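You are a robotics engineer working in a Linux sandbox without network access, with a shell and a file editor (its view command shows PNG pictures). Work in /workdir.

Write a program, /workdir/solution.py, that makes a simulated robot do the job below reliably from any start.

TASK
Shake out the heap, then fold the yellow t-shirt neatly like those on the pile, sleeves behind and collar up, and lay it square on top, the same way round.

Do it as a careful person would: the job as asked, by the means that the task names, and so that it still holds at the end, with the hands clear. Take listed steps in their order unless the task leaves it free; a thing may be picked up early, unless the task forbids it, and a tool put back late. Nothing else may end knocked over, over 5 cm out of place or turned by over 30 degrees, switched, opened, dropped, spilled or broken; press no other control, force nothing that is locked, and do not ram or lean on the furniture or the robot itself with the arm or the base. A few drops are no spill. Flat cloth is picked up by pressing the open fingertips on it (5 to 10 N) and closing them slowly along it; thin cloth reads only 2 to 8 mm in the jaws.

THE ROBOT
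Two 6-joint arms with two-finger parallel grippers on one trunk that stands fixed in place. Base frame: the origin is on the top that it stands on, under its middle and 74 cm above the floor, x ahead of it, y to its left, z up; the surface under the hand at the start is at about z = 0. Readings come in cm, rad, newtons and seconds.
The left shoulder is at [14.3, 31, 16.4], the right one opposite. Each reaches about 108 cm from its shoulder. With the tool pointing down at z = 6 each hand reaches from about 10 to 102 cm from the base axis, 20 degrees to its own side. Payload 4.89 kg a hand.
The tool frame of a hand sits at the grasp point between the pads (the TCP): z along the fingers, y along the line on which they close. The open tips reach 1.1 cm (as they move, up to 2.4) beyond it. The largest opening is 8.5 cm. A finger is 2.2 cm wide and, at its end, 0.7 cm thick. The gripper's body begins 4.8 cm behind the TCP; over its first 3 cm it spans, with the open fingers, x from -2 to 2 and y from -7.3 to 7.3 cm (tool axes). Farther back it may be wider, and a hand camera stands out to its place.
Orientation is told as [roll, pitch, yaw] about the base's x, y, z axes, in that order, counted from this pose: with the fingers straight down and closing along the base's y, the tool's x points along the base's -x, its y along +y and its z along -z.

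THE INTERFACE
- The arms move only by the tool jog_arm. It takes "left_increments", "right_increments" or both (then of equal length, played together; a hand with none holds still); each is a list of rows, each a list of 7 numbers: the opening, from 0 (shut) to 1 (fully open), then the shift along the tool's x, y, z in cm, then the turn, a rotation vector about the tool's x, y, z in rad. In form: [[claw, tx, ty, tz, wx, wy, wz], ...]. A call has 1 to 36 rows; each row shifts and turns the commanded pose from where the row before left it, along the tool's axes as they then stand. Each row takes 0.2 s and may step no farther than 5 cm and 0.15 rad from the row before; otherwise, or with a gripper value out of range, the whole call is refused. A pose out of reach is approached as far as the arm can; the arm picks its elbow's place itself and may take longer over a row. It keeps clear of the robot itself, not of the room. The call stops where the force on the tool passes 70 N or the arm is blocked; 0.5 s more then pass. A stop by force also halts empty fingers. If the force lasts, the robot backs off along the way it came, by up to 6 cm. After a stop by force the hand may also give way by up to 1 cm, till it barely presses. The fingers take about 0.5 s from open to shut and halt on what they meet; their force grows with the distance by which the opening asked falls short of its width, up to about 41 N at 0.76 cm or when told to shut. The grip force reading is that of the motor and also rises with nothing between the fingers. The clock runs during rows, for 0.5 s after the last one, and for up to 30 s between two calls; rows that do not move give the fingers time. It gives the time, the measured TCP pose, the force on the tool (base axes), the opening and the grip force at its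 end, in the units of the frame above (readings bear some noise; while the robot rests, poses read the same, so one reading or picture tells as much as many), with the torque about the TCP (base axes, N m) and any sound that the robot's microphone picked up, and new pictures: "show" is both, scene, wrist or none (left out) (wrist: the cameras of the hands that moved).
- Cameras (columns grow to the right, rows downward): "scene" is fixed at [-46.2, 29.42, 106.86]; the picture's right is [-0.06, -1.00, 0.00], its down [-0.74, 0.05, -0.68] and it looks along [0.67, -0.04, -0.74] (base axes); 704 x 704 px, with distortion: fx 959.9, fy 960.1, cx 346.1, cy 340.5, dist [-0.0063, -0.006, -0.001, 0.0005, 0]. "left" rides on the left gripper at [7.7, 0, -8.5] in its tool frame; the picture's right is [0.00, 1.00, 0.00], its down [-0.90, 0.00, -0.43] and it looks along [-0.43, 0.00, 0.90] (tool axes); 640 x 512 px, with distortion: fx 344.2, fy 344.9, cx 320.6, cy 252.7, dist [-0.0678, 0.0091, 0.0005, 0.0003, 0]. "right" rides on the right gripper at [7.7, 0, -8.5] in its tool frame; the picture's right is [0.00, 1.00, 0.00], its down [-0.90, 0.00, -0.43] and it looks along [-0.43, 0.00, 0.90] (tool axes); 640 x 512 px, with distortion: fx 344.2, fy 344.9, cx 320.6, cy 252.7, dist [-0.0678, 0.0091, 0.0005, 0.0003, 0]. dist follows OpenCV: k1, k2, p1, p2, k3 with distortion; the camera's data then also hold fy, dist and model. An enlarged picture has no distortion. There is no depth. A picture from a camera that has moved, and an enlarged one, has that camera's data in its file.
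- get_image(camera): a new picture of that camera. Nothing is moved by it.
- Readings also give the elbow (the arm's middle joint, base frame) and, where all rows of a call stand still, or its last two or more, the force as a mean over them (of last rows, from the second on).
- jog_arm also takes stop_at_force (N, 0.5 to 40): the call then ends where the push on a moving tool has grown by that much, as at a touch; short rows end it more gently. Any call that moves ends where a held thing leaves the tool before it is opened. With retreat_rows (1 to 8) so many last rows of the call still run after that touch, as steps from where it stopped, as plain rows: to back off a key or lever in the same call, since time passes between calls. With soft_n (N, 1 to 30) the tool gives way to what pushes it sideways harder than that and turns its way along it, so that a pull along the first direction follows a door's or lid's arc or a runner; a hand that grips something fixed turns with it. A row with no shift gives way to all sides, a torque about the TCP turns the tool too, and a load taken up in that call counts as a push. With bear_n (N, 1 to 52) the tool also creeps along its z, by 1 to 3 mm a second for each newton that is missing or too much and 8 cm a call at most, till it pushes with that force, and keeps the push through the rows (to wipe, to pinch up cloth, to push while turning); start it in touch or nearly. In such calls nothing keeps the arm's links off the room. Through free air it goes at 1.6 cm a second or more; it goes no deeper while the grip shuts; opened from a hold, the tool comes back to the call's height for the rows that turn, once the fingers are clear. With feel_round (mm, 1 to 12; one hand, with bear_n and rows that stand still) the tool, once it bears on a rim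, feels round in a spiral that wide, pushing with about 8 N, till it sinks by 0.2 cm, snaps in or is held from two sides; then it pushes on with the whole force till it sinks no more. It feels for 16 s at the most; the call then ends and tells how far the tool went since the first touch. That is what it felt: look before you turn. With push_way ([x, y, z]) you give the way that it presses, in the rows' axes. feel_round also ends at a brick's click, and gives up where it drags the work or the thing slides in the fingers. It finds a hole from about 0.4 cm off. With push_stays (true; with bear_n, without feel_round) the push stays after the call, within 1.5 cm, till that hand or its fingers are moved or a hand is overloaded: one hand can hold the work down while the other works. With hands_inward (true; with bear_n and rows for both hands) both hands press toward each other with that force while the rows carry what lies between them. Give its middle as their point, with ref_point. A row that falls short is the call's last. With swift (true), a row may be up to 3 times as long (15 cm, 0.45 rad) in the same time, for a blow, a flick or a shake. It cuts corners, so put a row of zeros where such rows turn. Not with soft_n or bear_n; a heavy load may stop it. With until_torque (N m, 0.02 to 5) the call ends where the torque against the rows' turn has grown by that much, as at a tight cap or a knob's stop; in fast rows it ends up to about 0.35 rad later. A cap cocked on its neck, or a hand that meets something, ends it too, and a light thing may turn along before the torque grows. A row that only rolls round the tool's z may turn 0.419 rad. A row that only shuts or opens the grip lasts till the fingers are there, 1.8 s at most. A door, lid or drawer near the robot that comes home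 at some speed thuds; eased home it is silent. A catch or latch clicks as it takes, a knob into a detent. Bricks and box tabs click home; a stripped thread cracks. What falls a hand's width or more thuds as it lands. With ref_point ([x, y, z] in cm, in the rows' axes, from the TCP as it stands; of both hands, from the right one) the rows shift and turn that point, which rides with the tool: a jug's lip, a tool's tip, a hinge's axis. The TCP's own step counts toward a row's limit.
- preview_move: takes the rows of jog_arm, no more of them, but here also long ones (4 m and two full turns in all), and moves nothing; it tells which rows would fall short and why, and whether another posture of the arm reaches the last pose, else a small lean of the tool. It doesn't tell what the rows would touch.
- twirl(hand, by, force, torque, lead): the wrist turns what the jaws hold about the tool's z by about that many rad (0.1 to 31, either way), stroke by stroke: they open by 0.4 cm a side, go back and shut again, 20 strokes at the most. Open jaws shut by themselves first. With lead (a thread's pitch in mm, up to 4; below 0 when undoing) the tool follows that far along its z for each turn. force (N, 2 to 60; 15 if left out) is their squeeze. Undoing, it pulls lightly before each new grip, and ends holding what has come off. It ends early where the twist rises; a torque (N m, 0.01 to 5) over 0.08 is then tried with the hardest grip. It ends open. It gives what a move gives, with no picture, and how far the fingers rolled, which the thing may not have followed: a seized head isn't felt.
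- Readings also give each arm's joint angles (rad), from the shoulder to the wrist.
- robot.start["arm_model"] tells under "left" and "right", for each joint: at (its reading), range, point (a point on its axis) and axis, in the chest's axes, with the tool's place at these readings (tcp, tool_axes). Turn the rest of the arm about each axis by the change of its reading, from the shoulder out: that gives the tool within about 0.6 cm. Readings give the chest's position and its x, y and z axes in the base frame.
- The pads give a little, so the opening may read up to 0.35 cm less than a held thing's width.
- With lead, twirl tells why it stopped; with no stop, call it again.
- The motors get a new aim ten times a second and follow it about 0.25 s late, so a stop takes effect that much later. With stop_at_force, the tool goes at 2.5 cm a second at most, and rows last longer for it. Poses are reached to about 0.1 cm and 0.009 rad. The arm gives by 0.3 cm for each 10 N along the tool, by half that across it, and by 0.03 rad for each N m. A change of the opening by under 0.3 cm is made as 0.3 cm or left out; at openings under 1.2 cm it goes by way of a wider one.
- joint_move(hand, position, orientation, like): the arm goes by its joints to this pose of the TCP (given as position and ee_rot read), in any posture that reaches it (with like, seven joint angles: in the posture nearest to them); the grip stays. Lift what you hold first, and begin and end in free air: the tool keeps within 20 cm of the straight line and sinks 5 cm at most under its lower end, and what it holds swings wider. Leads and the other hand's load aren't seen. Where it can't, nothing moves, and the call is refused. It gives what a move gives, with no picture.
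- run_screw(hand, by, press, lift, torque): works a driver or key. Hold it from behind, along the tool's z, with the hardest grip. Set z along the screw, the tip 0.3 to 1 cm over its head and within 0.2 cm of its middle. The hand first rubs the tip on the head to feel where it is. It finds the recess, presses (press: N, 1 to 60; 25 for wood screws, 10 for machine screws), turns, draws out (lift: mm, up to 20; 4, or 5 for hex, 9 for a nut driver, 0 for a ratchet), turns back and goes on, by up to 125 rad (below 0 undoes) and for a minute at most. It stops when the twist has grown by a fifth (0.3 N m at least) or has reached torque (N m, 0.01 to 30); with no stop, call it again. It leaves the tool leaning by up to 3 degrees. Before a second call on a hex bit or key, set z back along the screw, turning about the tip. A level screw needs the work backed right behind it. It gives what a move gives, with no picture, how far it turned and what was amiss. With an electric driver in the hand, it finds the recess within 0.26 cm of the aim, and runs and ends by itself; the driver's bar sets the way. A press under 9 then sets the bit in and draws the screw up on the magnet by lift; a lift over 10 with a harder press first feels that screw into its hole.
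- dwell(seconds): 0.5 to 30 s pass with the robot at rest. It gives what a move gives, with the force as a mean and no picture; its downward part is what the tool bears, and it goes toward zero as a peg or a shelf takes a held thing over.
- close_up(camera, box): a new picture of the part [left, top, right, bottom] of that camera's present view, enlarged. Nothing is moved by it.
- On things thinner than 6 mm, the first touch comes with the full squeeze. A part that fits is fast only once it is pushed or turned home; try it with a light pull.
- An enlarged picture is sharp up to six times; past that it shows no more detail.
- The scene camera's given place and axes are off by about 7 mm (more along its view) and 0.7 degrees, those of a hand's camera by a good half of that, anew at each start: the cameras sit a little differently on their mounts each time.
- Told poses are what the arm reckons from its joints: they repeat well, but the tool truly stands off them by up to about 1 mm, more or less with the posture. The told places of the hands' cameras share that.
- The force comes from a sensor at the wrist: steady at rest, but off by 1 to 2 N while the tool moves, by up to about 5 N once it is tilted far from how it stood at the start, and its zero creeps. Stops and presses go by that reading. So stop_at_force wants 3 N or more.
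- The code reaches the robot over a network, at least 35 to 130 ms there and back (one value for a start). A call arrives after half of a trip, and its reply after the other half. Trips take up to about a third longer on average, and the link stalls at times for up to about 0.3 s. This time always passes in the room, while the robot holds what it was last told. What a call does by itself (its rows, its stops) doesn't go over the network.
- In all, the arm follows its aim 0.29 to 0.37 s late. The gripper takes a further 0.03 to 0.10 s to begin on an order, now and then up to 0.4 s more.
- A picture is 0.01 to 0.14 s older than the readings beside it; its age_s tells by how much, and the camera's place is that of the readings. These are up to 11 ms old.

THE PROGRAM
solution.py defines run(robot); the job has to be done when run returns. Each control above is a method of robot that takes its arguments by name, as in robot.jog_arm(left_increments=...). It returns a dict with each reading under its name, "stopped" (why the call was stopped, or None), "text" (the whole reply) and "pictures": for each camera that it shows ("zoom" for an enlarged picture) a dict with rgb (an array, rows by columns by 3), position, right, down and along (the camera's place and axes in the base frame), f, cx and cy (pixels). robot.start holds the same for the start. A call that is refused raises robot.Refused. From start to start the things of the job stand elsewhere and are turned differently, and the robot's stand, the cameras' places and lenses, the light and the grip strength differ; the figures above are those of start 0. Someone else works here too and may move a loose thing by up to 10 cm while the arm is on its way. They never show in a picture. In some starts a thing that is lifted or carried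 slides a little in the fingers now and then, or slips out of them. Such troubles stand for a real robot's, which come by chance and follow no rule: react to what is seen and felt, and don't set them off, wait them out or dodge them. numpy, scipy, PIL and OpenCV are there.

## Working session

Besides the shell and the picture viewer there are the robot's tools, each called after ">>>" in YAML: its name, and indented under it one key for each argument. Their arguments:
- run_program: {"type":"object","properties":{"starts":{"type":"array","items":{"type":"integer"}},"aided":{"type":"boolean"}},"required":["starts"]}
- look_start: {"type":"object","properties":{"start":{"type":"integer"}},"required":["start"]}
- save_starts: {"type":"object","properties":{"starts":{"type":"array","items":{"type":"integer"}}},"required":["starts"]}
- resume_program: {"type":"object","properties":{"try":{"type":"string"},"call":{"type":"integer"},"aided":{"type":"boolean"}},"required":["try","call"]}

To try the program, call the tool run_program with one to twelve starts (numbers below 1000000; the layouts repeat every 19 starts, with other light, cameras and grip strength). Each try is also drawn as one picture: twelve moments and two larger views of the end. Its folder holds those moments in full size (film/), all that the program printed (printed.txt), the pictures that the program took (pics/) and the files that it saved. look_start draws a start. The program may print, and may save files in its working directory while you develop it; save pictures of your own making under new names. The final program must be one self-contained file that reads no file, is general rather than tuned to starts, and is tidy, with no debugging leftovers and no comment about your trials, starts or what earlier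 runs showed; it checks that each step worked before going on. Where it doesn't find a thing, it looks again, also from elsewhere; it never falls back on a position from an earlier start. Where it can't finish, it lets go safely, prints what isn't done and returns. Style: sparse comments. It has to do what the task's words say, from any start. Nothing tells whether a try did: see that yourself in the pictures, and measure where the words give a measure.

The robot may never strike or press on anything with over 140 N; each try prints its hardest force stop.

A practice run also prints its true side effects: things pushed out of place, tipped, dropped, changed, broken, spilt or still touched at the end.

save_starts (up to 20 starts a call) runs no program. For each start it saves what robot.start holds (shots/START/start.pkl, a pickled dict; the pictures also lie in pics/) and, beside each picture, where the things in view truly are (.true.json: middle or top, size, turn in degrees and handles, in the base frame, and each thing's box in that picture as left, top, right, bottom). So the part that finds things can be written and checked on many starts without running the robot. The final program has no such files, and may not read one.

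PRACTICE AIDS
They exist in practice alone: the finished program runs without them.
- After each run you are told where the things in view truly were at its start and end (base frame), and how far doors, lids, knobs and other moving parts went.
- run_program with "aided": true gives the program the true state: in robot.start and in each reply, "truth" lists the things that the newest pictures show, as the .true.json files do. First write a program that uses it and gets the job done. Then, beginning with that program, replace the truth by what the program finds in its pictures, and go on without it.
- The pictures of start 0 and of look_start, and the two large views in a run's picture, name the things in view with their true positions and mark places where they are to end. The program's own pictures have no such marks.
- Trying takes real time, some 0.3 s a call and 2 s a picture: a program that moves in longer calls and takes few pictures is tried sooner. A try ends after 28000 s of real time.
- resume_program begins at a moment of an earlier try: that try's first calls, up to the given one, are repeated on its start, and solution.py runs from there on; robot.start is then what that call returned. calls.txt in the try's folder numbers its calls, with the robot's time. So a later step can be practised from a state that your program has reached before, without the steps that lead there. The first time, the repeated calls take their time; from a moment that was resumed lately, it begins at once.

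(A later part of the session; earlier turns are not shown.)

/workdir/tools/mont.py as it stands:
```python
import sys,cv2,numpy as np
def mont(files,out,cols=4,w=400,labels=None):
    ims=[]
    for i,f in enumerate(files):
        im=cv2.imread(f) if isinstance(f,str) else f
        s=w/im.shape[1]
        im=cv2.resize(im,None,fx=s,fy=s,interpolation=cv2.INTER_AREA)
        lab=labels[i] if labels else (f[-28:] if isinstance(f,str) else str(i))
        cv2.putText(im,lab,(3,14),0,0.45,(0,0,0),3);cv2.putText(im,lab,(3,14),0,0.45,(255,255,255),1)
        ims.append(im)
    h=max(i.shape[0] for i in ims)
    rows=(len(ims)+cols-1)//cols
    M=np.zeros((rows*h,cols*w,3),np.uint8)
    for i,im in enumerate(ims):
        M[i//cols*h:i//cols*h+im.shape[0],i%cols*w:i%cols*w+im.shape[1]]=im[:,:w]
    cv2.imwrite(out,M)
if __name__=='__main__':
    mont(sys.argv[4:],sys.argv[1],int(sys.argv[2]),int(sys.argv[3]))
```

```bash
cd /workdir && grep -h "flat?" runs/038_start*/printed.txt | sed 's/.*collar/collar/' | cut -c1-140; grep -h "edges off\|packet a\|hang edges\|slant" runs/038_start*/printed.txt | cut -c1-150
```

```text
collar 0.23 hem [46.9 47.6] sleeves -22.6 18.2 [11.1 18.3] 0.1
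collar 0.46 hem [46.5 47.4] sleeves -18.5 21.3 [11.2 18.4] -2.4
collar 0.19 hem [46.  46.8] sleeves -19.5 20.5 [11.7 18.8] 0.1
collar 0.45 hem [47.3 48.1] sleeves -21.8 20.5 [10.1 19.1] -2.9
collar 0.21 hem [46.8 47.8] sleeves -22.5 17.6 [11.4 18.6] 0.7
collar 0.49 hem [45.8 48.4] sleeves -18.6 19.4 [11.  18.5] -4.9
collar 0.49 hem [44.9 47.3] sleeves -21.1 18.9 [14.6 21.8] -5.2
collar 0.28 hem [46.7 47.9] sleeves -20.8 18.0 [10.7 18.7] 0.1
collar 0.90 hem [34.7 48.8] sleeves -14.1 16.1 [11.  18.2] 8.3
collar 0.38 hem [47.1 47.6] sleeves -26.3 18.7 [10.9 18.7] 1.2
collar 0.38 hem [46.  47.3] sleeves -24.5 18.9 [11.6 19.4] -1.6
collar 0.49 hem [47.3 48.1] sleeves -19.4 21.5 [11.  22.6] -0.9
collar 0.47 hem [46.3 47.3] sleeves -20.3 19.6 [11.5 19.1] -4.4
collar 0.55 hem [46.7 48.4] sleeves -19.5 25.2 [10.5 23.5] -3.2
collar 0.26 hem None sleeves -27.0 24.3 [38.7 19.1] -21.5
collar 1.10 hem [30.2 43.2] sleeves -17.2 25.6 [24.1 36.4] -73.5
collar 0.45 hem [48.  49.2] sleeves -17.3 22.1 [10.5 18.8] -3.4
collar 0.26 hem [46.3 47.5] sleeves -19.4 18.1 [11.3 18.6] -1.6
    packet a [ 0.4 23.7] b [-10.6   7.6] nose [np.float64(22.9), np.float64(23.8)] hem 46.6 station 44.9
    hang edges [ 8.3 -9.6] middle -0.6
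    slant 0.13 hands' middle -0.7
    edges off (rear, right / front, left) [[-0.2, 0.3], [0.8, -0.4]] fill 0.93 print 44
    packet a [ 0.8 23.6] b [-8.9  8.8] nose [np.float64(23.4), np.float64(23.6)] hem 45.8 station 44.1
    hang edges [10.1 -6.4] middle 1.8
    hang edges [ 9.4 -7.7] middle 0.8
    slant -0.54 hands' middle -0.0
    edges off (rear, right / front, left) [[0.3, 0.3], [1.0, -1.0]] fill 0.93 print 42
    packet a [ 0.5 23.2] b [-7.9  9.1] nose [np.float64(22.9), np.float64(22.6)] hem 45.2 station 43.5
    hang edges [ 7.7 -7.2] middle 0.3
    slant 0.14 hands' middle 0.2
    edges off (rear, right / front, left) [[0.9, 0.8], [1.8, -1.3]] fill 0.92 print 43
    packet a [ 0.6 22.5] b [-9.2  8.8] nose [np.float64(22.0), np.float64(22.3)] hem 46.4 station 44.7
    hang edges [ 9.1 -8.1] middle 0.5
    slant -0.03 hands' middle -0.1
    edges off (rear, right / front, left) [[0.3, 1.6], [1.2, -0.0]] fill 0.92 print 42
    packet a [ 0.5 23.1] b [-9.5  7.3] nose [np.float64(22.8), np.float64(23.0)] hem 46.2 station 44.5
    hang edges [ 8.9 -8.7] middle 0.1
    slant -0.04 hands' middle -0.5
    edges off (rear, right / front, left) [[0.6, 0.2], [1.3, -1.8]] fill 0.92 print 43
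    packet a [ 0.4 22.7] b [-9.8  7.5] nose [np.float64(22.1), np.float64(22.7)] hem 46.4 station 44.7
    hang edges [ 9.3 -7.4] middle 0.9
    slant -0.32 hands' middle -0.6
    edges off (rear, right / front, left) [[1.3, 0.6], [0.9, -1.7]] fill 0.93 print 38
    packet a [ 0.7 23.3] b [-9.1  9.8] nose [np.float64(23.1), np.float64(23.1)] hem 45.5 station 43.8
    hang edges [  8.6 -11.1] middle -1.3
    hang edges [  9.7 -10. ] middle -0.1
    slant 0.87 hands' middle 0.2
    edges off (rear, right / front, left) [[0.0, -0.2], [1.6, -0.7]] fill 0.9 print 43
    packet a [ 0.4 24.4] b [-8.8  8.9] nose [np.float64(24.0), np.float64(24.2)] hem 46.8 station 45.1
    hang edges [10.2 -8.3] middle 0.9
    slant -0.13 hands' middle -0.0
    edges off (rear, right / front, left) [[1.1, 0.4], [1.9, 0.1]] fill 0.9 print 41
    packet a [ 0.6 22.7] b [-8.4  8.9] nose [np.float64(21.6), np.float64(22.4)] hem 45.5 station 43.8
    hang edges [ 9.6 -7.7] middle 1.0
    slant -0.11 hands' middle 0.2
    edges off (rear, right / front, left) [[-0.0, 1.4], [1.2, -0.2]] fill 0.9 print 42
    packet a [ 0.6 22.8] b [-9.2 10.3] nose [np.float64(22.5), np.float64(22.3)] hem 45.7 station 44.0
    hang edges [10.2 -8.1] middle 1.1
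    slant -0.11 hands' middle 0.2
    edges off (rear, right / front, left) [[0.6, -0.2], [0.7, -0.1]] fill 0.93 print 38
    packet a [ 0.4 22.7] b [-8.2  9.5] nose [np.float64(22.5), np.float64(22.4)] hem 46.2 station 44.5
    hang edges [ 8.9 -4.9] middle 2.0
    hang edges [ 8.4 -5.8] middle 1.3
    slant -0.55 hands' middle 0.3
    edges off (rear, right / front, left) [[-1.0, 0.7], [-0.3, -1.5]] fill 0.93 print 45
    packet a [ 0.6 23. ] b [-8.9  8.5] nose [np.float64(22.2), np.float64(23.0)] hem 45.9 station 44.2
    hang edges [ 7.8 -9.4] middle -0.8
    hang edges [ 8.8 -8.8] middle 0.0
    slant 0.5 hands' middle -0.1
    edges off (rear, right / front, left) [[0.1, 0.6], [0.5, -0.9]] fill 0.91 print 44
```

```bash
cd /workdir && cat /tmp/box.py; cat tools/ends.py | head -40; ls runs/038_start88; grep -h "    side\|    line" runs/038_start*/printed.txt | cut -c1-190
```

```text
import sys,glob,pickle,re,json; sys.path.insert(0,'/workdir/tools')
from fake import *
S=module(); np.set_printoptions(precision=1,suppress=True,linewidth=200)
first=True
for r in (77,79,80,82,83,84,85,86,87):
    fs=sorted(glob.glob(f'/workdir/runs/035_start{r}/v*_end.pkl'))
    if not fs: continue
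    T={t['name']:t for t in pickle.load(open(fs[0],'rb'))['truth']}
    y=T['yellow t-shirt']; b=T.get('folded blue t-shirt')
    if first: print(y,b,sep='\n'); first=False
    if not b:
        b=[t for f in sorted(glob.glob(f'/workdir/runs/035_start{r}/v*_pile.pkl')) for t in pickle.load(open(f,'rb'))['truth'] if t['name']=='folded blue t-shirt'][-1]
    F=S.Frame(b['centre'][:2],S.direction(b['yaw']+90))
    c=F.local(np.array(y['corners'])[:,:2]); 
    txt=open(f'/workdir/runs/035_start{r}/printed.txt').read()
    print(r,'size',y.get('size'),b.get('size'),'box',c.tolist() and c.round(1).tolist(),'neck',F.local(y['neck'][:2]),re.findall(r'left\) (\[\[.*\]\])',txt)[0], re.findall(r'^pile (.*)',txt,re.M)[-1])
import sys, glob, pickle; sys.path.insert(0,'/workdir/tools')
from geo import *
import re
from mont import mont
ims=[]; labs=[]
for r in sys.argv[1:]:
    fs=sorted(glob.glob(r+'/v*_end.pkl'))
    if not fs: continue
    txt=open(r+'/printed.txt').read()
    m=re.findall(r'^pile \[ *([-\d.]+) +([-\d.]+) *\] ([-\d.]+)',txt,re.M)[-1]; cx,cy,ang=map(float,m)
    for f in fs[-1:]:
        res=18
        im=ortho(load(f),cx-18,cx+18,cy-18,cy+18,res,7.6,grid=False).astype(np.float32)
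        im=np.clip(im*(215/max(np.percentile(im,97),1)),0,255).astype(np.uint8)
        c=im.shape[0]/2
        im=cv2.warpAffine(im,cv2.getRotationMatrix2D((c,c),-ang,1),im.shape[:2])
        for d,col in ((0,(255,0,255)),(1.5,(0,160,0))):
            cv2.rectangle(im,(int(c-(10.75+d)*res),int(c-(12.2+d-0.3)*res)),(int(c+(10.75+d)*res),int(c+(12.2+d-0.3)*res)),col,1)
        ims.append(im); labs.append(r)
mont(ims,'/workdir/view/ends.png',min(3,len(ims)),600,labs)
calls.txt
film
film.png
hang10_left.png
hang11_right.png
pics
printed.txt
solution.py
v01_pile.pkl
v01_pile.png
v02_heap.pkl
v02_heap.png
v03_line.pkl
v03_line.png
v04_line.pkl
v04_line.png
v05_look.pkl
v05_look.png
v06_look.pkl
v06_look.png
v07_look.pkl
v07_look.png
v08_look.pkl
v08_look.png
v09_look.pkl
v09_look.png
v10_pile.pkl
v10_pile.png
v13_end.pkl
v13_end.png
    line 10.4 sleeve [19.3 20.6 22.1 22.6]
    side -1 edge [0.4 0.8 0.8 0.8 0.8 0.8 0.8 0.7 0.7 0.7 0.6 0.5 0.5] bulge 0.1 hem 47.9 [11.1 18.3] 0.1
    line 9.7 sleeve [18.1 17.9 18.  18. ]
    side 1 edge [-2.3 -2.2 -2.4 -2.3 -2.3 -2.  -1.8 -1.7 -1.6 -1.6 -1.6 -1.5 -1.5] bulge -0.2 hem 47.4 [11.4 18.1] 0.2
    line 9.8 sleeve [17.8 18.5 17.9 17.7]
    side -1 edge [-0.7 -0.5 -0.5 -0.4 -0.4 -0.2 -0.1 -0.1 -0.2 -0.2 -0.1 -0.3 -0.4] bulge -0.0 hem 47.5 [11.2 18.4] -2.4
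    line 10.2 sleeve [21.1 21.1 20.9 20.6]
    side 1 edge [-1.2 -1.2 -1.2 -1.2 -1.2 -1.1 -1.  -0.9 -0.8 -1.  -1.1 -1.2 -1.2] bulge -0.2 hem 47.3 [11.3 18.2] -2.3
    line 9.5 sleeve [17.8 17.9 19.1 19.5]
    side -1 edge [-0.9 -1.  -1.  -1.  -1.  -0.9 -0.7 -0.8 -0.9 -1.  -1.  -1.2 -1.5] bulge -0.0 hem 46.8 [11.7 18.8] 0.1
    line 10.2 sleeve [20.3 20.3 20.2 19.6]
    side 1 edge [-1.2 -1.  -1.  -1.1 -0.9 -0.7 -0.7 -0.7 -0.9 -1.  -1.1 -1.6 -1.9] bulge 0.0 hem 46.6 [11.9 18.7] -0.1
    line 10.2 sleeve [21.8 21.7 21.4 21.1]
    side -1 edge [-0.7 -0.6 -0.5 -0.5 -0.4 -0.4 -0.3 -0.3 -0.4 -0.3 -0.4 -0.5 -0.7] bulge -0.0 hem 48.1 [10.1 19.1] -2.9
    line 10.2 sleeve [20.3 20.4 20.3 20.4]
    side 1 edge [-1.2 -1.2 -1.2 -1.2 -1.3 -1.1 -0.9 -0.8 -0.8 -0.8 -1.  -0.9 -0.9] bulge -0.2 hem 47.9 [10.4 18.9] -2.7
    line 10.3 sleeve [21.  22.  22.5 18.9]
    side -1 edge [-0.7 -0.5 -0.4 -0.4 -0.4 -0.2 -0.3 -0.4 -0.4 -0.5 -0.7 -0.8 -1. ] bulge 0.1 hem 47.9 [11.4 18.6] 0.7
    line 9.6 sleeve [17.  17.3 17.4 17.5]
    side 1 edge [-0.4 -0.5  1.6 -1.  -1.  -0.7 -0.8 -0.7 -0.7 -0.8 -0.9 -0.9 -1. ] bulge 2.5 hem 47.7 [11.6 18.5] 0.7
    side 1 edge [-2.3 -2.3 -2.2 -2.1 -1.7 -1.4 -1.3 -1.2 -1.1 -1.  -0.9 -1.  -1. ] bulge -0.2 hem 47.7 [11.6 18.5] 0.7
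    line 10.2 sleeve [20.7 21.1 20.4 20.1]
    side -1 edge [-0.4 -0.3 -0.2 -0.3 -0.2  0.2  0.1  0.5  0.5  0.5  0.6  0.6  0.3] bulge -0.2 hem 47.4 [14.6 21.8] -5.2
    line 10.0 sleeve [18.3 18.7 18.7 18.6]
    side 1 edge [-1.4 -0.8 -1.4 -1.3 -1.2 -1.  -1.1 -1.4 -2.7 -3.4 -3.5 -3.7 -3.6] bulge 0.7 hem 47.3 [14.7 21.6] -5.0
    line 10.2 sleeve [18.8 20.7 20.4 18.9]
    side -1 edge [ 2.8  2.5  2.3  2.2  1.9  1.8  1.5  1.1  0.8  0.3  0.  -0.3 -0.7] bulge 1.6 hem 48.0 [10.7 18.7] 0.1
    line 10.2 sleeve [24.9 26.3 25.  22.9]
    side -1 edge [-0.1  0.2  0.1  0.1  0.   0.1  0.1  0.   0.1  0.   0.1  0.2 -0. ] bulge 0.1 hem 48.0 [10.9 18.7] 1.2
    line 9.5 sleeve [17.4 17.9 18.3 18.6]
    side 1 edge [-1.5 -1.9 -1.8 -1.8 -1.7 -1.7 -1.6 -1.5 -1.4 -1.5 -1.7 -1.8 -1.8] bulge -0.1 hem 47.6 [11.2 18.3] 2.0
    line 10.2 sleeve [21.3 23.4 24.5 23.5]
    side -1 edge [-1.2 -0.9 -0.8 -0.7 -0.6 -0.6 -0.8 -0.7 -0.8 -0.8 -1.  -1.2 -1.4] bulge 0.2 hem 47.1 [11.6 19.4] -1.6
    line 10.1 sleeve [18.4 18.7 18.7 18.5]
    side 1 edge [ 0.4 -0.1 -0.3 -0.3 -0.3 -0.2 -0.1 -0.2 -0.3 -0.3 -0.6 -0.9 -0.8] bulge 0.6 hem 46.9 [11.9 19.3] -1.6
    line 9.6 sleeve [17.6 18.2 18.6 19. ]
    side -1 edge [-0.4 -0.4  0.5 -0.2 -0.2  0.   0.1  0.2  0.2  0.2  0.2  0.  -0.2] bulge 0.6 hem 48.1 [11.  22.6] -0.9
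    line 10.3 sleeve [21.4 21.4 21.2 21.1]
    side 1 edge [-1.3 -1.3 -1.4 -1.4 -1.3 -1.  -1.  -0.9 -0.8 -0.7 -0.6 -0.5 -0.5] bulge -0.1 hem 47.8 [11.3 22.4] -0.8
    line 10.2 sleeve [20.3 20.2 19.9 19.6]
    side -1 edge [-1.3 -1.5 -1.8 -2.  -1.6 -1.4 -1.3 -1.1 -1.1 -1.2 -1.2 -1.4 -1.6] bulge -0.2 hem 46.9 [11.5 19.1] -4.4
    line 10.2 sleeve [19.4 19.5 19.3 18.8]
    side 1 edge [-1.3 -1.3 -1.2 -1.  -0.9 -0.8 -0.7 -0.7 -0.7 -0.6 -0.5 -0.4 -0.8] bulge -0.1 hem 46.7 [11.6 19. ] -4.4
    line 10.0 sleeve [18.1 18.7 19.2 19.5]
    side -1 edge [-0.7 -0.4 -0.3 -0.2 -0.1  0.1  0.2  0.3  0.3  0.3  0.3  0.1  0.1] bulge -0.2 hem 47.9 [10.5 23.5] -3.2
    line 10.1 sleeve [24.3 25.  22.7 20.8]
    side 1 edge [ 0.4  0.2  0.  -0.2 -0.2 -0.2 -0.2 -0.4 -0.7 -1.  -1.6 -2.  -2.2] bulge 0.8 hem 47.8 [10.7 23.3] -3.1
    line 9.5 sleeve [16.6 16.8 16.9 17.3]
    side -1 edge [-0.4 -0.2  2.6  1.5  0.5 -0.2 -0.1  0.   0.   0.1  0.1 -0.  -0.1] bulge 3.0 hem 48.7 [10.5 18.8] -3.4
    side -1 edge [-2.3 -2.1 -2.1 -2.  -2.  -1.4 -0.9 -0.6 -0.3 -0.2 -0.1  0.1  0.2] bulge -0.8 hem 48.5 [10.5 18.8] -3.4
    line 10.2 sleeve [21.9 21.8 21.5 21. ]
    side 1 edge [-0.7 -0.7 -0.8 -0.8 -0.7 -0.5 -0.5 -0.5 -0.5 -0.6 -0.8 -1.1 -0.7] bulge -0.0 hem 48.2 [10.7 18.5] -3.2
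    line 9.8 sleeve [18.3 18.6 18.9 19.2]
    side -1 edge [-0.6 -0.7 -0.6 -0.5 -0.6 -0.5 -0.5 -0.6 -0.6 -0.4 -0.5 -0.7 -0.8] bulge 0.0 hem 47.4 [11.3 18.6] -1.6
    line 9.4 sleeve [16.9 17.5 17.7 17.9]
    side 1 edge [-0.7 -0.7  1.  -0.9 -1.  -0.9 -0.8 -0.9 -0.9 -0.9 -1.1 -1.3 -1.3] bulge 1.9 hem 47.3 [11.4 18.6] -1.8
    side 1 edge [-0.7 -0.7 -0.8 -0.9 -1.  -0.9 -0.8 -0.8 -0.9 -0.9 -1.1 -1.3 -1.3] bulge 0.2 hem 47.2 [11.4 18.6] -1.8
```

```bash
cd /workdir && python /tmp/box.py 2>&1 | cut -c1-900; ls runs | tail -70 | tr '\n' ' '
```

```text
{'name': 'yellow t-shirt', 'centre': [16.7, -18.0, 7.8], 'corners': [[5.6, -9.4, 8.6], [6.6, -27.6, 8.0], [29.2, -26.7, 7.2], [29.3, -9.1, 8.8]], 'top_z': 10.5, 'own_corners': [[27.0, -13.6, 6.6], [27.1, -20.9, 7.5], [22.4, -26.6, 7.7], [17.1, -7.8, 6.4]], 'lies_open': 0.27, 'neck': [29.9, -16.3, 6.5]}
{'name': 'folded blue t-shirt', 'centre': [18.0, -17.6, 5.2], 'size': [21.5, 24.4, 2.1], 'yaw': -82.0, 'tilt': 0, 'foot_top_z': [4.1, 6.2]}
77 size None [21.5, 24.4, 2.1] box [[-11.1, 9.8], [-12.7, -8.3], [9.8, -10.6], [12.4, 6.8]] neck [12.  -0.4] [[-1.3, -0.1], [1.0, -0.6]] [ 17.7 -17.8] 8.3 [23.8 21.4  7. ]
79 size None [21.5, 24.4, 2.1] box [[-10.6, -9.4], [12.2, -10.3], [13.0, 11.6], [-9.7, 10.1]] neck [12.9 -1.5] [[1.0, -0.4], [1.1, 0.8]] [ 28.8 -20.4] -22.6 [23.6 21.2  5.1]
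80 size None [21.5, 24.4, 2.1] box [[-10.1, 9.0], [-11.2, -8.4], [12.4, -8.9], [12.9, 6.8]] neck [12.3 -3.2] [[0.7, 0.6], [1.3, -1.4]] [ 25.9 -22.2] 11.5 [23.8 21.3  5.5]
82 size None [21.5, 24.4, 2.1] box [[-11.5, -9.3], [10.9, -9.2], [10.8, 9.4], [-9.9, 9.0]] neck [12.6 -1.3] [[0.1, 0.6], [0.9, -0.5]] [ 18.8 -14.7] -0.6 [23.6 21.2  5.7]
83 size None [21.5, 24.4, 2.1] box [[-9.2, -9.0], [10.0, -11.8], [11.3, 7.7], [-11.7, 9.7]] neck [10.8 -0.5] [[-0.6, -0.4], [-0.2, -0.9]] [ 14.3 -22.1] -7.9 [23.5 21.2  6.7]
84 size None [21.5, 24.4, 2.1] box [[-11.7, 9.3], [-11.6, -9.4], [10.8, -10.2], [13.0, 8.1]] neck [12.3  0.8] [[-0.4, -0.3], [1.1, -0.4]] [ 21.9 -19.2] 15.7 [23.7 21.2  6.2]
85 size None [21.5, 24.4, 2.1] box [[-9.9, 7.9], [-8.6, -10.7], [12.9, -9.2], [11.9, 10.0]] neck [12.4  1.9] [[0.6, -0.2], [1.3, -0.5]] [ 14.2 -20.7] -4.2 [23.6 21.1  5.5]
86 size None [21.5, 24.4, 2.1] box [[-11.1, -10.7], [10.1, -11.8], [11.9, 6.6], [-11.3, 9.3]] neck [12.4 -1.6] [[0.1, -1.5], [1.0, -1.1]] [ 24.8 -23.8] -8.9 [23.6 21.2  6.6]
87 size None [21.5, 24.4, 2.1] box [[-11.8, -9.8], [12.2, -9.4], [11.5, 10.1], [-11.7, 9.5]] neck [13.1 -1.3] [[-0.3, 0.1], [1.5, -0.0]] [ 30.2 -28.1] -6.3 [23.9 21.4  5.9]
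025_start46 025_start48 025_start51 025_start55 026_start57 026_start59 026_start62 026_start63 026_start64 026_start66 026_start67 026_start68 026_start69 026_start72 026_start73 026_start75 027_start68 028_start68 029_start68 030_start68 031_start68 032_start68 033_start68 034_start68 035_start76 035_start77 035_start78 035_start79 035_start80 035_start81 035_start82 035_start83 035_start84 035_start85 035_start86 035_start87 036_start0 036_start1 036_start10 036_start11 036_start2 036_start3 036_start4 036_start5 036_start6 036_start7 036_start8 036_start9 037_start0 037_start1 037_start2 037_start3 037_start4 037_start5 037_start6 037_start7 037_start8 037_start9 038_start88 038_start89 038_start90 038_start91 038_start92 038_start93 038_start94 038_start95 038_start96 038_start97 038_start98 038_start99 
```

```bash
cd /workdir && tail -12 runs/038_start90/printed.txt | cut -c1-1200; ls runs/038_start90/pics | tail -4; ls runs/038_start90/film | tail -4
```

```text
    slant 0.14 hands' middle 0.2
    choose: room 1.7 cost 2.3
    place [array([-16., -31., -91.]), array([-5., 17., 84.])]
  shoulder gaps [-0.8, -0.8, -0.8, -0.7, 0.6, 2.6, 3.5, 3.5, 3.9, 3.0]
[2033|183] carried l[8.4, -11.3, 11.7] F[-0.1, 0.3, 0.0] w0.76 r[6.1, -26.1, 12.0] F[1.2, 0.8, 0.0] w0.76
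  tight 0.5 (0.5, 'left', 'wall', 'el', 3)
  tight travel -0.1 (-0.0, 'left', 'joint/reach', 0)
    choose: room 2.6 cost 1.8
  v13_end area 426
  eye off [-0.   0.1] room 2.6
    edges off (rear, right / front, left) [[0.9, 0.8], [1.8, -1.3]] fill 0.92 print 43
The yellow shirt lies folded on the pile.
099_right.json
099_right.png
107_right.json
107_right.png
08_116s.png
09_146s.png
10_172s.png
11_192s.png
```

```bash
cd /workdir && python tools/ends.py runs/038_start{88,89,90,91,92,93,96,98,99}
```

```text
(no output)
```

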